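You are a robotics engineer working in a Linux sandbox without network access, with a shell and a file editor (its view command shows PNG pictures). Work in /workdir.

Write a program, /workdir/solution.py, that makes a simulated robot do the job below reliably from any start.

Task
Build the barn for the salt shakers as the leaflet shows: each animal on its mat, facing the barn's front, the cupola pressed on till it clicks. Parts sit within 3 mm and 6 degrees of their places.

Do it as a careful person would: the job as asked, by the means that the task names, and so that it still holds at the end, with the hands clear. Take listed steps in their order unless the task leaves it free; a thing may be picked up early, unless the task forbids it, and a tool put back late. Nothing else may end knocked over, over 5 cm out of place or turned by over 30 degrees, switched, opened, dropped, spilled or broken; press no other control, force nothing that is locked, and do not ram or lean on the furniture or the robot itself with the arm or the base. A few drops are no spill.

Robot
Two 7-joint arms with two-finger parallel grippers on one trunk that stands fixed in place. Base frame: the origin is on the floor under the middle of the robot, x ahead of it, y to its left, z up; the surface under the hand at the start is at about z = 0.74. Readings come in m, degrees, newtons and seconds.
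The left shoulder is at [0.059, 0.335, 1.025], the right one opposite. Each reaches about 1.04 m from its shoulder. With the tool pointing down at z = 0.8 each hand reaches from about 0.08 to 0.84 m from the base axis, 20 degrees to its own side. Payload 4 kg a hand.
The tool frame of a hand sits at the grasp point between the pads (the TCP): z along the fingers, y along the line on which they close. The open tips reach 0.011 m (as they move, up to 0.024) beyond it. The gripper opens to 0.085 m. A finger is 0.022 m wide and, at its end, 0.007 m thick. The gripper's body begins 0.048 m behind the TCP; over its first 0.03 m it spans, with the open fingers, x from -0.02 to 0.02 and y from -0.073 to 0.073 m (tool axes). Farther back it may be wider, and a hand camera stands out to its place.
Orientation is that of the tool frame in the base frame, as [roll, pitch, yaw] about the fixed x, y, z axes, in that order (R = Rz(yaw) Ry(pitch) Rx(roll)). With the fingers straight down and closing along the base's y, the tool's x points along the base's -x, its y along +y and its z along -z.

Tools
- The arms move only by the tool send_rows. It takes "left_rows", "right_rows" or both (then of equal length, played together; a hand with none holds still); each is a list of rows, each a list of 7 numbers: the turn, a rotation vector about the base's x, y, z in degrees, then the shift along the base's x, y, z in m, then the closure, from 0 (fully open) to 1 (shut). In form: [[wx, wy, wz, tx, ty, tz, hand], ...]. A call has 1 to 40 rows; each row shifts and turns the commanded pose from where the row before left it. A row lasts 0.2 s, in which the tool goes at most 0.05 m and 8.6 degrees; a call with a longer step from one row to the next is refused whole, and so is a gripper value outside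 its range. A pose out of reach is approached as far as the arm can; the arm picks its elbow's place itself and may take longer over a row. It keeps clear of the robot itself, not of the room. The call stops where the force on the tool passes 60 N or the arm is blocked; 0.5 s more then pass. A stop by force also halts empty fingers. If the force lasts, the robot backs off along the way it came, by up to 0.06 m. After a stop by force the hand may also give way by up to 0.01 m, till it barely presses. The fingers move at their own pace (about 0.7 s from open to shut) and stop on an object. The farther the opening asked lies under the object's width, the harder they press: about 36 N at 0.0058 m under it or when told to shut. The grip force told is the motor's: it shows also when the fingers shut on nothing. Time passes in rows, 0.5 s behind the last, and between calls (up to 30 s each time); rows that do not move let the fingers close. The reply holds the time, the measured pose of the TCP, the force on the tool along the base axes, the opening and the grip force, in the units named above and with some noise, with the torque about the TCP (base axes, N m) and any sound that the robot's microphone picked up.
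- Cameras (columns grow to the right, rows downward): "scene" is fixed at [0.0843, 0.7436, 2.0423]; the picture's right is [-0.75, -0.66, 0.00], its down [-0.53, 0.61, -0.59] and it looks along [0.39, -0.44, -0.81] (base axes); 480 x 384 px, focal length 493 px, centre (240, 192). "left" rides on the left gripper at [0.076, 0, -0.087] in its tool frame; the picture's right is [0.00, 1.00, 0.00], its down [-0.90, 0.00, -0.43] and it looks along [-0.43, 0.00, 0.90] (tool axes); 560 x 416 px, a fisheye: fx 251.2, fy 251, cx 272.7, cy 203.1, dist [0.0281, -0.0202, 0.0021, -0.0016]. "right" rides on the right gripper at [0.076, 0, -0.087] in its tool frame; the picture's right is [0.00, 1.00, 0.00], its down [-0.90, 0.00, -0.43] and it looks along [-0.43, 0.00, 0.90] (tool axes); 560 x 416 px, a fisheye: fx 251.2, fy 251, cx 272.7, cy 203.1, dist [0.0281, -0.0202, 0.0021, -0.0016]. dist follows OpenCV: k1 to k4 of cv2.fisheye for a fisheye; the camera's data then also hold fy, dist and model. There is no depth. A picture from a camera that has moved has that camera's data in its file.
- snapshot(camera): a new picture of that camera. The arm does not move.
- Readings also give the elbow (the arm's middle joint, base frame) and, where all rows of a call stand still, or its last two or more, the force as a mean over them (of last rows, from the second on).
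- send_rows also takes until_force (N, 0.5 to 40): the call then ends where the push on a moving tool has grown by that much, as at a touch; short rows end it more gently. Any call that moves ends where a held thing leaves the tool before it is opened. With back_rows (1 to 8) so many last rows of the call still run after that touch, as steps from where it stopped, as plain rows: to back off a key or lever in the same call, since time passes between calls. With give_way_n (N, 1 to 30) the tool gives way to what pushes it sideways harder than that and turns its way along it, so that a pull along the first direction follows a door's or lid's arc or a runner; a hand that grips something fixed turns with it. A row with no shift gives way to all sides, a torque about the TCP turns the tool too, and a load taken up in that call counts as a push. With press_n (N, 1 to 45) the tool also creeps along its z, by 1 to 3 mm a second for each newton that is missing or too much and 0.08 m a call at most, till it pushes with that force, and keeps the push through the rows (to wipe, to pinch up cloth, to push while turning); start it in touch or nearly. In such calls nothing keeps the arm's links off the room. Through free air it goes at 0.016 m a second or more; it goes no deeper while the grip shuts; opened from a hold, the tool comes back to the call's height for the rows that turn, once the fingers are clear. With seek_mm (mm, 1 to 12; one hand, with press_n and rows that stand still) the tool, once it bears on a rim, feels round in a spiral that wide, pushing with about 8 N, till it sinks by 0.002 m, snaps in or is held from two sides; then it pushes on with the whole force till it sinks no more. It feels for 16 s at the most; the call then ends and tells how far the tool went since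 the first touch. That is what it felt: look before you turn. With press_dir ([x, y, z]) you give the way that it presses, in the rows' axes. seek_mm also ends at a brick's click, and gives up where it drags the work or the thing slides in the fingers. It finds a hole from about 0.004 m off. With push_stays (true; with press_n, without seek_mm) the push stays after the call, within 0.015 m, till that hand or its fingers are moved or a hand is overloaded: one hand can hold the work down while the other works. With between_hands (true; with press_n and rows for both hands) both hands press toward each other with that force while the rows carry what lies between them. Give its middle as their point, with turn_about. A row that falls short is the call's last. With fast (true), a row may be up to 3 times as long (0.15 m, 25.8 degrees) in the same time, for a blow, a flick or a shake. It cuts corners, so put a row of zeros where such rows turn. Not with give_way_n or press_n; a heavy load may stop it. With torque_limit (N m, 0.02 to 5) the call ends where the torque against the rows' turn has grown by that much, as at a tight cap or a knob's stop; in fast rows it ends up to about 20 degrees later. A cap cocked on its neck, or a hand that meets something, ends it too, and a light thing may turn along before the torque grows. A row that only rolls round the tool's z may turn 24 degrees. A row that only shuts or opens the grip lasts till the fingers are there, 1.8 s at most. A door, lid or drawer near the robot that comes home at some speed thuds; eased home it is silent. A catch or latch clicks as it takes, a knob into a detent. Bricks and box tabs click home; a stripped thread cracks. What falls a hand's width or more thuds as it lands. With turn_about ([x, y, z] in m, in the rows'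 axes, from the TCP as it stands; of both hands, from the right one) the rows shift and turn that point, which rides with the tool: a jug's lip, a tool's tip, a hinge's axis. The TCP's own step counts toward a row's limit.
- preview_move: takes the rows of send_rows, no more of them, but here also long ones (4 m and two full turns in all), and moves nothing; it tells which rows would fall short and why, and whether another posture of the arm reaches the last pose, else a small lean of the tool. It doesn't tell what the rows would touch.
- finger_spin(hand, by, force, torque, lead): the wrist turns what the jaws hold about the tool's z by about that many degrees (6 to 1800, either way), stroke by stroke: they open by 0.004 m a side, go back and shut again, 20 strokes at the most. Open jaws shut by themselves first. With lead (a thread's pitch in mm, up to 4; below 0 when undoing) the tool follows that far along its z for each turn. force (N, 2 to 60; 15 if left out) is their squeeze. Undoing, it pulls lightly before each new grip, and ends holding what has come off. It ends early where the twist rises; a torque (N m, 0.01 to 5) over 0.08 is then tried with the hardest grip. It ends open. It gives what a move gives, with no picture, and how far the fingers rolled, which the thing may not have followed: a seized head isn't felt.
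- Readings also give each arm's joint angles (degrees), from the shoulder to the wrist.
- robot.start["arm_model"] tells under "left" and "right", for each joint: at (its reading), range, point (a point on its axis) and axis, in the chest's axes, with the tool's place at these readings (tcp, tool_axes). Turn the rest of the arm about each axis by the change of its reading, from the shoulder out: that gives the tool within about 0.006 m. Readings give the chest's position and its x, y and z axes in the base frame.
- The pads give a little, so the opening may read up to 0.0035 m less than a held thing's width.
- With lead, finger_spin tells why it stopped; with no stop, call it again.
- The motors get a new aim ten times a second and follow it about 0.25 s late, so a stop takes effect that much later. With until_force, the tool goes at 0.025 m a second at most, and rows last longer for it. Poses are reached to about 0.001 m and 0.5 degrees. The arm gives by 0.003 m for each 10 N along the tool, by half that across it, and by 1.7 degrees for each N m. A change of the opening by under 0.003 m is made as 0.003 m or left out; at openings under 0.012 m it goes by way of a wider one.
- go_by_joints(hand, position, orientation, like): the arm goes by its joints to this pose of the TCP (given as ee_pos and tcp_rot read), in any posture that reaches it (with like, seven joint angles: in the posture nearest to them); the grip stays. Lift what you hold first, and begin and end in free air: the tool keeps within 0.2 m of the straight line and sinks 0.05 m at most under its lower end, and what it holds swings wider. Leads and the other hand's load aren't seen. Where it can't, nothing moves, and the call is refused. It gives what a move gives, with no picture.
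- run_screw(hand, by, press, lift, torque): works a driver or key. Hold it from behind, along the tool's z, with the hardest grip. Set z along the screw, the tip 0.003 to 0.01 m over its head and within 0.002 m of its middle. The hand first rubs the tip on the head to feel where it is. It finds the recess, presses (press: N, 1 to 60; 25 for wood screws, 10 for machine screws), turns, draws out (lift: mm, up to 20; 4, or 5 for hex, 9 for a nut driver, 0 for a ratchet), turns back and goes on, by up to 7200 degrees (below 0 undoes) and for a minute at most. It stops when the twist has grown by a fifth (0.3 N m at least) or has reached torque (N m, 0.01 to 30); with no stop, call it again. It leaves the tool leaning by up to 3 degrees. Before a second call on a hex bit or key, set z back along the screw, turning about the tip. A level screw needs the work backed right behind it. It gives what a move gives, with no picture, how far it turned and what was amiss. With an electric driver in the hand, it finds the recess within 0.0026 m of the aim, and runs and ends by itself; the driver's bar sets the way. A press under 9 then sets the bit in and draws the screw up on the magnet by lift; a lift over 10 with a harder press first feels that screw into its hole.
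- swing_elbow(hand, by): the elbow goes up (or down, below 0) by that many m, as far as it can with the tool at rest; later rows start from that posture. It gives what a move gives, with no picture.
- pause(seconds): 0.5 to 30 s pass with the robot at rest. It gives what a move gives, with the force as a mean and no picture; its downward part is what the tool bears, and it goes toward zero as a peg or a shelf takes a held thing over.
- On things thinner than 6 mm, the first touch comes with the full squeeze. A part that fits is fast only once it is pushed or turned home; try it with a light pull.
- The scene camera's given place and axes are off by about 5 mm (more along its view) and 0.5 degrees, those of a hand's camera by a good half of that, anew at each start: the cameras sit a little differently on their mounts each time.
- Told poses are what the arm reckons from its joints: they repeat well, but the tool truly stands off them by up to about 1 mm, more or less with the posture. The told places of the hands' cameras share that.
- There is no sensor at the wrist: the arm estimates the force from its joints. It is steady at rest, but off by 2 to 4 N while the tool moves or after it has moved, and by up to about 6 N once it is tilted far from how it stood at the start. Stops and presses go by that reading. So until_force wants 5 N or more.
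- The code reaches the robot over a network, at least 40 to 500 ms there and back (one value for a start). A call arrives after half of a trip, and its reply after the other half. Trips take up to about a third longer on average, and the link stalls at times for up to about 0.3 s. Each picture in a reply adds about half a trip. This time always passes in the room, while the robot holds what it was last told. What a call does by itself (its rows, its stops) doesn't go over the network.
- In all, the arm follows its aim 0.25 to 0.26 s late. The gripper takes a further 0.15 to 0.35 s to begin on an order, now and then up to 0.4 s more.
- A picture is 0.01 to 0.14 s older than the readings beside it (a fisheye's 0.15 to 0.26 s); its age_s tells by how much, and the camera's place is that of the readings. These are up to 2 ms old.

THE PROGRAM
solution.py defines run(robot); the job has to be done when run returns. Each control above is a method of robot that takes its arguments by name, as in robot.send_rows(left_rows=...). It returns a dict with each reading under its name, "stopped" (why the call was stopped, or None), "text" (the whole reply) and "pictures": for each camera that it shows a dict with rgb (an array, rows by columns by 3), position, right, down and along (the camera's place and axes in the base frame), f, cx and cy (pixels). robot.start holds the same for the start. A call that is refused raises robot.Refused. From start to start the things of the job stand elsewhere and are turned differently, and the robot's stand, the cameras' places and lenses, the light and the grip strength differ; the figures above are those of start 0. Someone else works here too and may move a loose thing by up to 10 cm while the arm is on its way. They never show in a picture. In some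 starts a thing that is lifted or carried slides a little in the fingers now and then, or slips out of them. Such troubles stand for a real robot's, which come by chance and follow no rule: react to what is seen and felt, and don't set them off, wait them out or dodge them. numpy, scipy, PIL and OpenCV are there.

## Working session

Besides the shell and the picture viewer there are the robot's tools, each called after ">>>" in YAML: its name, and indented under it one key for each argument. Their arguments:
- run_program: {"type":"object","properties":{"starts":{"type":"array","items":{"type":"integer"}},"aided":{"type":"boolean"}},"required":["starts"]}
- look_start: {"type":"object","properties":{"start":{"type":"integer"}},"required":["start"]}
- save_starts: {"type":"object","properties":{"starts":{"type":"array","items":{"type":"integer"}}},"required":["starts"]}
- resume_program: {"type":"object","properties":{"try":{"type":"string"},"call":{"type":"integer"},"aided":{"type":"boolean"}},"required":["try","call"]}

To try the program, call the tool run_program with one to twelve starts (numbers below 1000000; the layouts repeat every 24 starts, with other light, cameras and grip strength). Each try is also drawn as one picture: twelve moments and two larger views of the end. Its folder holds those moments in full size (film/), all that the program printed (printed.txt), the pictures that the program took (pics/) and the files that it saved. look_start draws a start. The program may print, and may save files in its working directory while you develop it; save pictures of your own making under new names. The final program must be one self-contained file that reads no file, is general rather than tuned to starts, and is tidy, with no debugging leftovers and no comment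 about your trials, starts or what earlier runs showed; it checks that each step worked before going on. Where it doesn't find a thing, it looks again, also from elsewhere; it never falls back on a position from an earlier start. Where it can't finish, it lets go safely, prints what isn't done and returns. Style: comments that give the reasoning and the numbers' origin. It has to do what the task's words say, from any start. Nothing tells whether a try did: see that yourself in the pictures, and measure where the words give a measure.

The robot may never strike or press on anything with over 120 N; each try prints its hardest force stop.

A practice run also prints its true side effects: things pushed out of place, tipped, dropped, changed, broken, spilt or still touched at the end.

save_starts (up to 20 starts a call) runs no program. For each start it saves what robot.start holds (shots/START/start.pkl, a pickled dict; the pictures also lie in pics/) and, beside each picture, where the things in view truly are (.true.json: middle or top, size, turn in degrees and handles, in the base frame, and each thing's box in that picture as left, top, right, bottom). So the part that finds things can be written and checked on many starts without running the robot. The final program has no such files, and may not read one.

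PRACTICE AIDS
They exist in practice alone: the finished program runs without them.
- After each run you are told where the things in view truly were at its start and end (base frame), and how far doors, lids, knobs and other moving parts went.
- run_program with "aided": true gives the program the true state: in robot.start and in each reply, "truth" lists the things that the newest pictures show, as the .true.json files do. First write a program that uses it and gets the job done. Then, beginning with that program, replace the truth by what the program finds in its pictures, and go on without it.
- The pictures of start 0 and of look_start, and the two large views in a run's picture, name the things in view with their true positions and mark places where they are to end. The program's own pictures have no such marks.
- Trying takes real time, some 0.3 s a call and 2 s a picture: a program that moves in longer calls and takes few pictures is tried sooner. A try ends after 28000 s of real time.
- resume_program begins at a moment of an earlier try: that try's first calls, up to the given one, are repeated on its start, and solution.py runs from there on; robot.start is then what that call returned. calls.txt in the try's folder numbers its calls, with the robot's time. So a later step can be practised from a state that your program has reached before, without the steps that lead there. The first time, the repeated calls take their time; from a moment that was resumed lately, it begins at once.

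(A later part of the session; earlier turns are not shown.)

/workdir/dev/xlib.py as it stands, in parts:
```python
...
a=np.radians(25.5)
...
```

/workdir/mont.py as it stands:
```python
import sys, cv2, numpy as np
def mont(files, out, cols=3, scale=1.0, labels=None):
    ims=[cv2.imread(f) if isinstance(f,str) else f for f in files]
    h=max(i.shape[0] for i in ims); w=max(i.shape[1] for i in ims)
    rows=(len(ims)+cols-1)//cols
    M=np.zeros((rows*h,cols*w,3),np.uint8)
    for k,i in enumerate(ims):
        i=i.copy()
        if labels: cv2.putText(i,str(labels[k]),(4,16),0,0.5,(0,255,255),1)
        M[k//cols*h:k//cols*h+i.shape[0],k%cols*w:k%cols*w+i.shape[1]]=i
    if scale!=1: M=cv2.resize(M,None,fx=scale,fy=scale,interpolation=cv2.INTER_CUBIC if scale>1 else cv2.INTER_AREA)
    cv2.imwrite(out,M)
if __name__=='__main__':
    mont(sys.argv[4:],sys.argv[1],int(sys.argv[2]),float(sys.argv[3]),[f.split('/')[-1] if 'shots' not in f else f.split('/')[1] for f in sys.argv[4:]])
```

>>> run_program:
  starts: [15]
  aided: true

```text
start 15: the program ran to its end; ended at 179 s after 145 calls; force stops 0; side effects: none; picture: runs/005_start15/film.png
truly, at the start (base frame, m): barn base middle [0.56, -0.045, 0.75], turned -84.0 degrees; back wall middle [0.662, 0.27, 0.796], turned -96.0 degrees; end wall middle [0.568, 0.335, 0.8], turned -96.0 degrees; end wall middle [0.557, 0.225, 0.8], turned -96.0 degrees; stall divider middle [0.519, 0.34, 0.776], turned -96.0 degrees; stall divider middle [0.507, 0.231, 0.776], turned -96.0 degrees; stall gate middle [0.473, 0.388, 0.765], turned -96.0 degrees; stall gate middle [0.463, 0.291, 0.765], turned -96.0 degrees; stall gate middle [0.453, 0.193, 0.765], turned -96.0 degrees; barn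 gable middle [0.612, 0.275, 0.805], turned -96.0 degrees; loft rail middle [0.413, 0.296, 0.762], turned -96.0 degrees; loft floor middle [0.49, -0.392, 0.76], turned 87.0 degrees; barn roof middle [0.707, -0.353, 0.819], turned 77.0 degrees; weather vane middle [0.712, -0.127, 0.745], turned -17.0 degrees; farm cow shaker middle [0.38, -0.107, 0.77], turned 61.0 degrees; farm pig shaker middle [0.445, 0.085, 0.759], turned 6.0 degrees
truly, at the end (base frame, m): barn base middle [0.56, -0.045, 0.75], turned -84.0 degrees; back wall middle [0.662, 0.27, 0.796], turned -96.0 degrees; end wall middle [0.568, 0.335, 0.8], turned -96.0 degrees; end wall middle [0.557, 0.225, 0.8], turned -96.0 degrees; stall divider middle [0.519, 0.34, 0.776], turned -96.0 degrees; stall divider middle [0.507, 0.231, 0.776], turned -96.0 degrees; stall gate middle [0.473, 0.388, 0.765], turned -96.0 degrees; stall gate middle [0.463, 0.291, 0.765], turned -96.0 degrees; stall gate middle [0.453, 0.193, 0.765], turned -96.0 degrees; barn gable middle [0.612, 0.275, 0.805], turned -96.0 degrees; loft rail middle [0.413, 0.296, 0.762], turned -96.0 degrees; loft floor middle [0.49, -0.392, 0.76], turned 87.0 degrees; barn roof middle [0.707, -0.353, 0.819], turned 77.0 degrees; weather vane middle [0.712, -0.127, 0.745], turned -17.0 degrees; farm cow shaker middle [0.38, -0.107, 0.77], turned 61.0 degrees; farm pig shaker middle [0.445, 0.085, 0.759], turned 6.0 degrees
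0.] err [ 0.1  0.2 -0.5] [-0.2 -0.  -0.1] q [-20.3, 43.7, -31.1, 60.6, 17.3, 71.7, 24.0] F [0.1, -0.7, 1.6] t 140.1
right [ 0.668 -0.344  0.976] [-193.  -15.    0.] err [ 0.4 -0.3  1. ] [0.  0.2 0.3] q [-9.2, 34.8, -16.7, 74.3, 15.9, 58.5, -23.0] F [-1.2, -0.5, 0.6] t 142.2
right [ 0.693 -0.328  0.979] [-240.  -10.    0.] err [-0.2  0.3 -0.4] [-0.   0.1 -0. ] q [2.9, 44.9, -3.8, 52.5, 12.0, 78.7, -67.4] F [-2.7, -0.6, -0.3] t 144.4
right [ 0.708 -0.349  0.982] [-283.    0.    0.] err [0.1 0.9 0.2] [-0.3 -0.2  0.2] q [-1.2, 52.2, 1.4, 36.2, -0.8, 91.4, -100.8] F [0.2, 0.2, -0.6] t 146.4
right [ 0.6 -0.2  1. ] [-270.    0.    0.] err [-0.5 -0.7 -0.8] [-0.4  0.  -0.3] q [11.7, 36.0, -3.6, 64.5, 2.6, 79.7, -105.4] F [-1.4, -0.6, -1.0] t 148.3
right [ 0.712 -0.066  0.908] [-270.    0.    0.] err [0.1 0.6 0.8] [0.4 0.2 0.2] q [21.6, 68.8, -1.5, 13.9, 1.0, 97.4, -111.8] F [-2.3, -1.3, -1.0] t 150.3
right [ 0.712 -0.082  0.81 ] [-270.    0.    0.] err [ 0.4 -0.7  0.4] [ 0.1 -0.  -0.2] q [20.3, 67.9, -1.2, 33.8, 1.1, 78.3, -111.2] F [-1.3, 0.2, -0.1] t 151.9
right [ 0.68  -0.095  0.81 ] [-225.    0.    0.] err [ 0.3 -0.2 -1.3] [-0.1 -0.1  0.4] q [17.5, 61.6, -8.9, 49.0, 8.4, 69.8, -69.2] F [-0.7, -0.8, -0.1] t 153.9
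right [ 0.667 -0.127  0.81 ] [-180.    0.    0.] err [-0.5  0.3  1. ] [ 0.1  0.2 -0.2] q [10.4, 59.2, -19.7, 56.7, 18.1, 66.9, -28.4] F [0.0, 0.4, -1.7] t 156.0
right [ 0.68  -0.159  0.81 ] [-135.    0.    0.] err [-0.1 -0.1 -0.6] [ 0.1 -0.2 -0. ] q [4.3, 61.0, -28.4, 56.0, 26.6, 68.3, 15.6] F [-1.3, 0.0, -0.1] t 158.1
right [ 0.712 -0.172  0.81 ] [-90.   0.   0.] err [ 0.1 -0.2 -0.1] [-0.  -0.1 -0.1] q [2.1, 66.9, -37.1, 45.3, 35.0, 75.7, 61.5] F [-0.6, -1.1, -0.8] t 160.2
right [ 0.74  -0.155  0.814] [-45.   5.   0.] err [ 0.2  0.1 -0.3] [-0.2  0.1 -0. ] q [6.5, 70.5, -39.8, 36.7, 42.7, 79.4, 104.8] F [-0.1, -0.9, -0.1] t 162.4
right [ 0.745 -0.127  0.817] [ 0. 10.  0.] err [-0.3  0.1 -0. ] [0.2 0.1 0.1] q [3.0, 68.2, -47.4, 47.9, 50.6, 69.5, 141.3] F [0.3, -1.4, 1.3] t 164.6
right [ 0.6 -0.2  1. ] [0. 0. 0.] err [ 0.2 -0.3  1.6] [-0.1 -0.1 -0. ] q [-10.9, 46.2, -56.7, 63.1, 37.3, 87.6, 142.7] F [1.2, -0.7, 0.5] t 166.8
right [ 0.7  -0.15  0.84] [0. 0. 0.] err [-0.2  0.9 -0.9] [-0.1  0.1  0. ] q [1.6, 67.0, -48.3, 45.1, 44.1, 81.1, 146.0] F [0.3, -0.7, -0.8] t 169.2
right grip 0 0.0851 0.0 170.8
right grip 0.25 0.0643 0.1 172.4
right grip 0.5 0.0424 0.1 174.1
right grip 0.75 0.0211 0.2 175.8
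right grip 0.9 0.0083 0.2 177.2
right grip 1 0.0 27.0 178.7
```

```bash
cd /workdir; cut -c1-170 runs/*_start15/printed.txt
```

```text
right [ 0.45 -0.47  1.1 ] [0. 0. 0.] err [1.  1.1 0. ] [ 0.  -0.1  0. ] q [-64.9, 33.1, -81.2, 78.9, 32.8, 94.5, 168.3] F [-0.4, -0.6, -0.3] t 2.7
left [ 0.564 -0.045  0.929] [0. 0. 0.] err [0.5 0.4 0.2] [-0.  -0.1 -0. ] q [23.6, 53.7, -35.9, 50.8, 28.5, 82.4, 129.2] F [-0.9, 0.2, 0.1] t 5.6
left [ 0.587 -0.045  0.873] [0. 0. 0.] err [-0.5 -1.3  0.2] [-0.  -0.1 -0. ] q [23.5, 59.0, -34.6, 49.7, 29.9, 78.1, 130.3] F [-1.2, 0.0, -0.7] t 7.5
left [ 0.573 -0.022  0.873] [60.  0.  0.] err [-0.1  0.4 -0.2] [-0.1  0.   0.1] q [24.7, 53.1, -22.9, 58.5, 19.1, 71.6, 74.8] F [-2.1, 0.9, 1.8] t 10.1
left [ 0.547 -0.022  0.873] [120.   0.   0.] err [-0.  -0.3  0.1] [-0.2  0.1 -0.2] q [31.2, 48.4, -9.5, 65.3, 7.5, 66.9, 19.7] F [-0.4, 0.2, 1.0] t 12.5
left [ 0.533 -0.045  0.873] [180.   0.   0.] err [0.7 0.4 0.1] [ 0.  -0.1  0.2] q [40.6, 48.1, 4.9, 64.8, -4.0, 67.1, -35.9] F [-1.7, 0.4, 0.7] t 15.1
left [ 0.547 -0.068  0.873] [240.   0.   0.] err [-0.6 -0.4 -0.6] [-0.2  0.2  0.1] q [46.8, 52.4, 18.4, 57.4, -15.5, 72.3, -90.5] F [-1.7, 1.8, 1.0] t 17.6
left [ 0.573 -0.068  0.873] [300.   0.   0.] err [0.3 0.1 1.5] [0.2 0.2 0. ] q [48.5, 57.2, 30.4, 49.6, -25.7, 78.7, -145.3] F [-0.7, 2.7, 0.8] t 20.0
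left [0.484 0.048 0.829] [186.   0.   0.] err [-0.1 -0.  -1.2] [ 0.   0.  -0.4] q [34.6, 40.4, 1.7, 91.0, -1.5, 48.6, -38.0] F [-0.9, -0.6, 0.3] t 24.1
left [ 0.494 -0.052  0.829] [186.   0.   0.] err [-0.1  0.4  0.1] [0.1 0.  0.4] q [42.5, 47.9, 2.5, 74.4, -2.1, 57.8, -46.1] F [-1.0, 1.1, 0.1] t 25.5
left [ 0.505 -0.151  0.829] [186.   0.   0.] err [1.1 0.6 0.6] [ 0.1  0.  -0.1] q [48.2, 58.7, 3.0, 50.8, -2.7, 70.7, -51.6] F [-0.8, 1.4, 1.1] t 27.0
left [ 0.635 -0.123  0.829] [6. 0. 0.] err [-3.5  4.8 -1.3] [ 0.1 -0.2  3.3] q [37.3, 79.6, -23.0, 5.1, 22.9, 95.6, 131.4] F [-1.0, 0.8, 0.8] t 33.5
left [ 0.626 -0.038  0.829] [6. 0. 0.] err [ 0.3 -0.3  0.7] [-0.3  0.1  0. ] q [27.1, 63.4, -18.6, 42.8, 16.8, 75.6, 134.1] F [-0.5, 1.7, -0.8] t 35.3
left [0.615 0.061 0.829] [6. 0. 0.] err [0.3 0.5 0.8] [ 0.1 -0.3  0. ] q [17.1, 54.5, -19.5, 63.4, 17.8, 64.6, 137.5] F [-0.3, 2.5, 0.2] t 36.9
left [ 0.51  -0.05   0.905] [ 6. 25.  0.] err [-0.5 -0.5 -0.4] [ 0.2  0.1 -0. ] q [46.6, 36.7, -6.8, 87.9, 35.1, 47.2, 100.1] F [-1.5, 1.5, 2.9] t 38.9
left [0.55 0.1  0.97] [0. 0. 0.] err [ 1.  -0.3  0. ] [-0.1  0.1 -0.2] q [13.9, 36.8, -20.7, 71.0, 12.6, 74.5, 146.1] F [-0.5, -0.4, 3.2] t 41.6
left [0.564 0.28  0.963] [-6.  0.  0.] err [-0.2  0.2 -0.4] [-0.3  0.1  0.3] q [-8.4, 32.7, -23.1, 80.3, 12.8, 69.7, 169.8] F [1.2, -1.3, -1.1] t 43.2
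left [0.5  0.22 0.92] [-6.  0.  0.] err [ 0.7  0.2 -0.1] [ 0.3 -0.2 -0.1] q [-1.2, 28.9, -22.6, 95.6, 13.1, 58.0, 160.3] F [-1.0, -0.1, -0.4] t 45.5
left [0.5  0.34 0.92] [-6.  0.  0.] err [-0.9  0.3  0.6] [-0.2  0.1 -0.2] q [-24.7, 29.5, -34.0, 97.8, 18.6, 58.5, 170.4] F [-1.7, 1.9, 1.7] t 47.0
left [0.6  0.22 0.92] [-6.  0.  0.] err [0.2 0.6 0.4] [ 0.2 -0.2 -0.1] q [-6.5, 43.2, -34.7, 74.0, 24.8, 70.0, 156.9] F [-0.1, -1.1, -0.3] t 49.4
left [0.6  0.34 0.92] [-6.  0.  0.] err [-0.8 -0.8 -0.1] [-0.3  0.1  0.3] q [-20.3, 42.3, -35.8, 76.4, 24.5, 69.2, 168.7] F [-0.6, 0.5, 0.2] t 50.9
left [0.7  0.22 0.92] [-6.  0.  0.] err [-0.1  0.1  0. ] [ 0.4  0.2 -0.1] q [-0.3, 57.1, -32.4, 43.5, 27.2, 84.8, 164.6] F [-0.9, -1.2, -0.6] t 52.6
left [0.7  0.34 0.92] [-6.  0.  0.] err [ 0.7 -1.2 -0.3] [-0.1  0.  -0.1] q [-12.1, 55.6, -33.1, 47.2, 27.0, 82.9, 174.3] F [-2.2, 0.1, 0.4] t 54.8
left [0.628 0.346 0.949] [-6. 25.  0.] err [-0.  -0.3  0.1] [ 0.1 -0.1  0.3] q [-37.3, 35.1, -52.1, 98.0, 43.6, 39.2, 152.8] F [-1.4, 0.8, 0.6] t 56.5
left [0.628 0.276 0.949] [-6. 25.  0.] err [ 0.1  1.  -0.1] [ 0.1 -0.1  0. ] q [-26.8, 34.0, -49.1, 97.8, 45.4, 39.9, 143.7] F [-3.8, 1.3, 1.6] t 57.7
left [0.628 0.206 0.949] [-6. 25.  0.] err [-0.2 -0.5 -0. ] [ 0.1 -0.1  0. ] q [-15.3, 34.4, -45.9, 95.6, 47.4, 42.3, 134.6] F [-1.7, -0.1, 2.1] t 59.0
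left [0.488 0.291 0.919] [-6. 25.  0.] err [ 0.2  0.1 -0. ] [-0.4  0.2 -0.1] q [-36.9, 20.0, -51.1, 124.7, 45.4, 23.0, 137.8] F [-0.4, 2.3, -1.1] t 61.0
left [0.404 0.291 0.854] [-6. 25.  0.] err [-0.2  1.1  0.2] [ 0.3  0.1 -0.2] q [-16.8, 17.6, -28.4, 144.5, 118.8, 10.9, 60.5] F [-2.9, 1.2, -0.2] t 64.7
left [0.56 0.28 0.95] [0. 0. 0.] err [-0.4 -0.1 -1.3] [-0.2  0.3  0.1] q [-30.5, 55.1, -80.1, 81.4, 53.7, 86.9, 133.2] F [-1.3, 1.6, -0.2] t 69.0
left [0.559 0.275 0.959] [84. 10.  0.] err [ 0.1 -0.5  1.5] [0.5 0.2 0.2] q [-18.1, 43.7, -58.9, 80.0, 45.8, 83.4, 52.5] F [-0.5, 0.2, -0.8] t 72.0
left [0.46  0.282 0.941] [84. 10.  0.] err [-0.3  0.6 -0.4] [ 0.1 -0.4  0. ] q [-27.3, 34.8, -64.1, 102.4, 42.6, 71.9, 44.9] F [0.9, 0.7, 0.6] t 73.4
left [0.62  0.282 0.941] [84. 10.  0.] err [ 0.5 -0.6 -0.8] [-0.3  0.4 -0. ] q [-14.3, 50.8, -55.4, 68.0, 48.6, 85.5, 58.6] F [-0.3, -0.5, -0.3] t 75.2
left [0.563 0.276 0.959] [130.  10.   0.] err [-0.   0.2  1.6] [ 0.4 -0.2 -0.2] q [-13.4, 44.4, -48.2, 71.3, 35.7, 87.4, 16.8] F [0.3, -1.2, -1.1] t 77.5
left [0.565 0.279 0.959] [174.  10.   0.] err [ 0.3 -0.4 -0.1] [-0.1  0.2  0. ] q [-13.3, 44.2, -39.8, 67.2, 24.0, 87.1, -17.4] F [2.4, 1.7, -1.1] t 79.5
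left [0.564 0.283 0.959] [220.  10.   0.] err [ 0.1  0.8 -1.1] [ 0.  -0.5  0.1] q [-15.6, 39.6, -31.7, 72.5, 12.2, 78.7, -53.9] F [0.4, 0.3, -1.3] t 81.8
left [0.561 0.285 0.959] [264.  10.   0.] err [-0.3 -1.1  0.1] [-0.1  0.4  0. ] q [-14.7, 33.3, -23.0, 80.8, 2.4, 68.6, -89.8] F [0.1, 0.0, 0.4] t 83.8
left [0.46  0.278 0.941] [264.  10.   0.] err [-0.6  0.9  0.6] [ 0.  -0.5 -0. ] q [-19.9, 22.0, -26.2, 103.5, -0.5, 56.4, -88.2] F [-1.5, 0.7, 0.9] t 85.3
left [0.62  0.278 0.941] [264.  10.   0.] err [ 0.7  0.1 -1. ] [-0.   0.7 -0.1] q [-11.3, 42.4, -22.0, 67.9, 4.8, 72.7, -90.8] F [-1.0, 0.0, -0.1] t 87.1
left [0.5  0.45 1.1 ] [0. 0. 0.] err [1.7 1.2 1.4] [ 0.3 -0.1  0. ] q [-53.6, 44.4, -90.3, 70.3, 46.6, 104.2, 157.5] F [-1.3, -1.1, 0.4] t 95.2
right [ 0.508 -0.392  0.908] [0. 0. 0.] err [ 0.2 -1.8  0.5] [ 0.1 -0.1  0. ] q [-46.5, 45.3, -66.7, 96.0, 44.3, 69.3, 149.0] F [0.4, -0.4, -0.9] t 97.8
right [ 0.551 -0.495  0.825] [-3.  0.  0.] err [ 0.1  0.6 -0.3] [-0.1 -0.1  0.1] q [-49.4, 57.3, -59.6, 87.8, 52.7, 66.1, 156.0] F [0.4, -0.5, -0.1] t 100.2
right [ 0.556 -0.395  0.825] [-3.  0.  0.] err [-0.  -0.4 -1.4] [0.2 0.3 0.1] q [-39.3, 55.6, -58.6, 91.2, 51.3, 63.9, 144.5] F [-0.3, -0.9, -1.6] t 102.4
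right [ 0.561 -0.296  0.825] [-3.  0.  0.] err [-0.6  0.   0.2] [-0.4  0.  -0.1] q [-27.1, 54.9, -57.7, 91.2, 51.1, 63.6, 132.8] F [1.4, 0.4, -0.1] t 103.8
right [ 0.48  -0.391  0.886] [-3. 20.  0.] err [-0.1 -0.7  0.6] [ 0.4 -0.1 -0.1] q [-57.7, 34.0, -66.2, 123.3, 62.7, 35.2, 127.1] F [0.7, -0.2, 0.6] t 105.6
right [ 0.5   -0.392  0.95 ] [0. 0. 0.] err [ 0.1  0.2 -0.3] [-0.1  0.2  0.1] q [-48.0, 41.9, -69.6, 93.4, 40.6, 74.2, 151.4] F [-0.2, 0.1, -0.5] t 107.1
right [ 0.502 -0.413  0.879] [-60.   0.   0.] err [ 0.5 -0.2  0.5] [-0.4  0.  -0.2] q [-41.4, 39.5, -49.1, 98.9, 35.0, 58.1, 99.2] F [0.3, -0.5, -0.1] t 109.3
right [ 0.478 -0.413  0.879] [-120.    0.    0.] err [-0.4  0.  -0.7] [-0.2 -0.3 -0. ] q [-35.2, 31.8, -34.7, 104.4, 23.0, 50.6, 49.7] F [1.0, -0.6, -0.5] t 111.8
right [ 0.465 -0.391  0.879] [-183.    0.    0.] err [0.5 0.5 0.2] [ 0.4 -0.2  0.3] q [-21.7, 26.9, -17.7, 107.4, 10.3, 47.1, -4.0] F [0.3, -0.7, -1.2] t 114.4
right [ 0.478 -0.371  0.879] [-240.    0.    0.] err [-0.5 -0.5 -0. ] [-0.1  0.3 -0.1] q [-8.0, 26.8, -3.2, 105.7, 2.1, 47.8, -56.4] F [-0.9, -0.3, -0.3] t 117.0
right [ 0.502 -0.371  0.879] [-300.    0.    0.] err [0.3 0.3 0.4] [ 0.  -0.1  0.1] q [3.8, 29.2, 13.4, 101.7, -8.5, 50.0, -106.6] F [-1.6, -0.8, -1.0] t 119.4
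right [ 0.55 -0.36  1.  ] [0. 0. 0.] err [ 0.7  3.  -0.1] [ 0.   0.2 -0.2] q [-36.6, 41.3, -64.4, 78.2, 36.7, 83.0, 153.6] F [0.0, -2.0, -0.3] t 129.1
right [ 0.619 -0.333  0.991] [-13.  35.   0.] err [ 0.1 -0.5 -0.5] [-0.   0.   0.1] q [-29.5, 25.5, -47.9, 105.8, 60.4, 36.8, 112.8] F [-1.3, -0.2, 0.6] t 130.8
right [ 0.684 -0.348  0.995] [-13.  15.   0.] err [-0.4  0.9  0.7] [ 0.1 -0.1  0. ] q [-24.6, 44.3, -52.7, 67.9, 43.3, 70.9, 141.6] F [-0.4, 0.5, 0.3] t 132.3
right [ 0.729 -0.358  0.973] [-13.  10.   0.] err [ 0.4 -0.1 -0. ] [-0.1  0.3  0.1] q [-18.1, 54.1, -50.0, 48.6, 43.4, 81.5, 149.8] F [-2.0, -1.5, 0.9] t 133.6
right [ 0.697 -0.335  0.98 ] [-60.  10.   0.] err [-0.4 -0.4 -0.7] [-0.1 -0.2 -0.2] q [-10.2, 49.8, -38.1, 50.8, 38.1, 84.6, 100.7] F [-2.4, 1.8, -0.8] t 135.9
right [ 0.706 -0.357  0.982] [-103.    0.    0.] err [-0.4 -0.7  0.9] [ 0.1  0.2 -0.1] q [-11.2, 55.3, -33.2, 35.1, 26.6, 94.1, 69.8] F [0.8, -1.0, -0.2] t 137.9
right [ 0.682 -0.367  0.979] [-150.  -10.    0.] err [ 0.1  0.2 -0.5] [-0.2 -0.  -0.1] q [-20.3, 43.7, -31.1, 60.6, 17.3, 71.7, 24.0] F [0.1, -0.7, 1.6] t 140.1
right [ 0.668 -0.344  0.976] [-193.  -15.    0.] err [ 0.4 -0.3  1. ] [0.  0.2 0.3] q [-9.2, 34.8, -16.7, 74.3, 15.9, 58.5, -23.0] F [-1.2, -0.5, 0.6] t 142.2
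right [ 0.693 -0.328  0.979] [-240.  -10.    0.] err [-0.2  0.3 -0.4] [-0.   0.1 -0. ] q [2.9, 44.9, -3.8, 52.5, 12.0, 78.7, -67.4] F [-2.7, -0.6, -0.3] t 144.4
right [ 0.708 -0.349  0.982] [-283.    0.    0.] err [0.1 0.9 0.2] [-0.3 -0.2  0.2] q [-1.2, 52.2, 1.4, 36.2, -0.8, 91.4, -100.8] F [0.2, 0.2, -0.6] t 146.4
right [ 0.6 -0.2  1. ] [-270.    0.    0.] err [-0.5 -0.7 -0.8] [-0.4  0.  -0.3] q [11.7, 36.0, -3.6, 64.5, 2.6, 79.7, -105.4] F [-1.4, -0.6, -1.0] t 148.3
right [ 0.712 -0.066  0.908] [-270.    0.    0.] err [0.1 0.6 0.8] [0.4 0.2 0.2] q [21.6, 68.8, -1.5, 13.9, 1.0, 97.4, -111.8] F [-2.3, -1.3, -1.0] t 150.3
right [ 0.712 -0.082  0.81 ] [-270.    0.    0.] err [ 0.4 -0.7  0.4] [ 0.1 -0.  -0.2] q [20.3, 67.9, -1.2, 33.8, 1.1, 78.3, -111.2] F [-1.3, 0.2, -0.1] t 151.9
right [ 0.68  -0.095  0.81 ] [-225.    0.    0.] err [ 0.3 -0.2 -1.3] [-0.1 -0.1  0.4] q [17.5, 61.6, -8.9, 49.0, 8.4, 69.8, -69.2] F [-0.7, -0.8, -0.1] t 153.9
right [ 0.667 -0.127  0.81 ] [-180.    0.    0.] err [-0.5  0.3  1. ] [ 0.1  0.2 -0.2] q [10.4, 59.2, -19.7, 56.7, 18.1, 66.9, -28.4] F [0.0, 0.4, -1.7] t 156.0
right [ 0.68  -0.159  0.81 ] [-135.    0.    0.] err [-0.1 -0.1 -0.6] [ 0.1 -0.2 -0. ] q [4.3, 61.0, -28.4, 56.0, 26.6, 68.3, 15.6] F [-1.3, 0.0, -0.1] t 158.1
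right [ 0.712 -0.172  0.81 ] [-90.   0.   0.] err [ 0.1 -0.2 -0.1] [-0.  -0.1 -0.1] q [2.1, 66.9, -37.1, 45.3, 35.0, 75.7, 61.5] F [-0.6, -1.1, -0.8] t 160.2
right [ 0.74  -0.155  0.814] [-45.   5.   0.] err [ 0.2  0.1 -0.3] [-0.2  0.1 -0. ] q [6.5, 70.5, -39.8, 36.7, 42.7, 79.4, 104.8] F [-0.1, -0.9, -0.1] t 162.4
right [ 0.745 -0.127  0.817] [ 0. 10.  0.] err [-0.3  0.1 -0. ] [0.2 0.1 0.1] q [3.0, 68.2, -47.4, 47.9, 50.6, 69.5, 141.3] F [0.3, -1.4, 1.3] t 164.6
right [ 0.6 -0.2  1. ] [0. 0. 0.] err [ 0.2 -0.3  1.6] [-0.1 -0.1 -0. ] q [-10.9, 46.2, -56.7, 63.1, 37.3, 87.6, 142.7] F [1.2, -0.7, 0.5] t 166.8
right [ 0.7  -0.15  0.84] [0. 0. 0.] err [-0.2  0.9 -0.9] [-0.1  0.1  0. ] q [1.6, 67.0, -48.3, 45.1, 44.1, 81.1, 146.0] F [0.3, -0.7, -0.8] t 169.2
right grip 0 0.0851 0.0 170.8
right grip 0.25 0.0643 0.1 172.4
right grip 0.5 0.0424 0.1 174.1
right grip 0.75 0.0211 0.2 175.8
right grip 0.9 0.0083 0.2 177.2
right grip 1 0.0 27.0 178.7
```

```bash
cd /workdir; ls -l --time-style=full-iso runs/005_start15/ | cut -c30-; cat > t.py <<'EOF'
import sys; sys.path.insert(0,'dev')
from cam import *
from mont import mont
L=pickle.load(open('runs/005_start15/shots.pkl','rb'))
print([(i,c['tag']) for i,c in enumerate(L) if i==0 or L[i-1]['tag']!=c['tag']],len(L))
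def M(idx,out,cols=3,s=1.15): mont([L[i]['rgb'][...,::-1] for i in idx],out,cols,s,idx)
M([0,2,7,8,11,13],'v/a.png')
M([17,19,21,22,24,25,27,30,32],'v/b.png')
M([38,39,41,47,48,49,51,60,63],'v/c.png')
EOF
python3 t.py
```

```text
2933 1970-01-01 00:00:00.000000000 +0000 calls.txt
4096 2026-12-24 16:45:16.593643864 +0000 film
0552 1970-01-01 00:00:00.000000000 +0000 film.png
4096 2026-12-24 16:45:02.105556202 +0000 pics
1097 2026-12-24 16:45:00.213797279 +0000 printed.txt
9075 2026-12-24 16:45:02.149643255 +0000 shots.pkl
6766 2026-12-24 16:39:46.226406368 +0000 solution.py
[(0, 'base'), (14, 'rack'), (35, 'loft'), (45, 'roof'), (54, 'vane'), (62, 'fing')] 68
```

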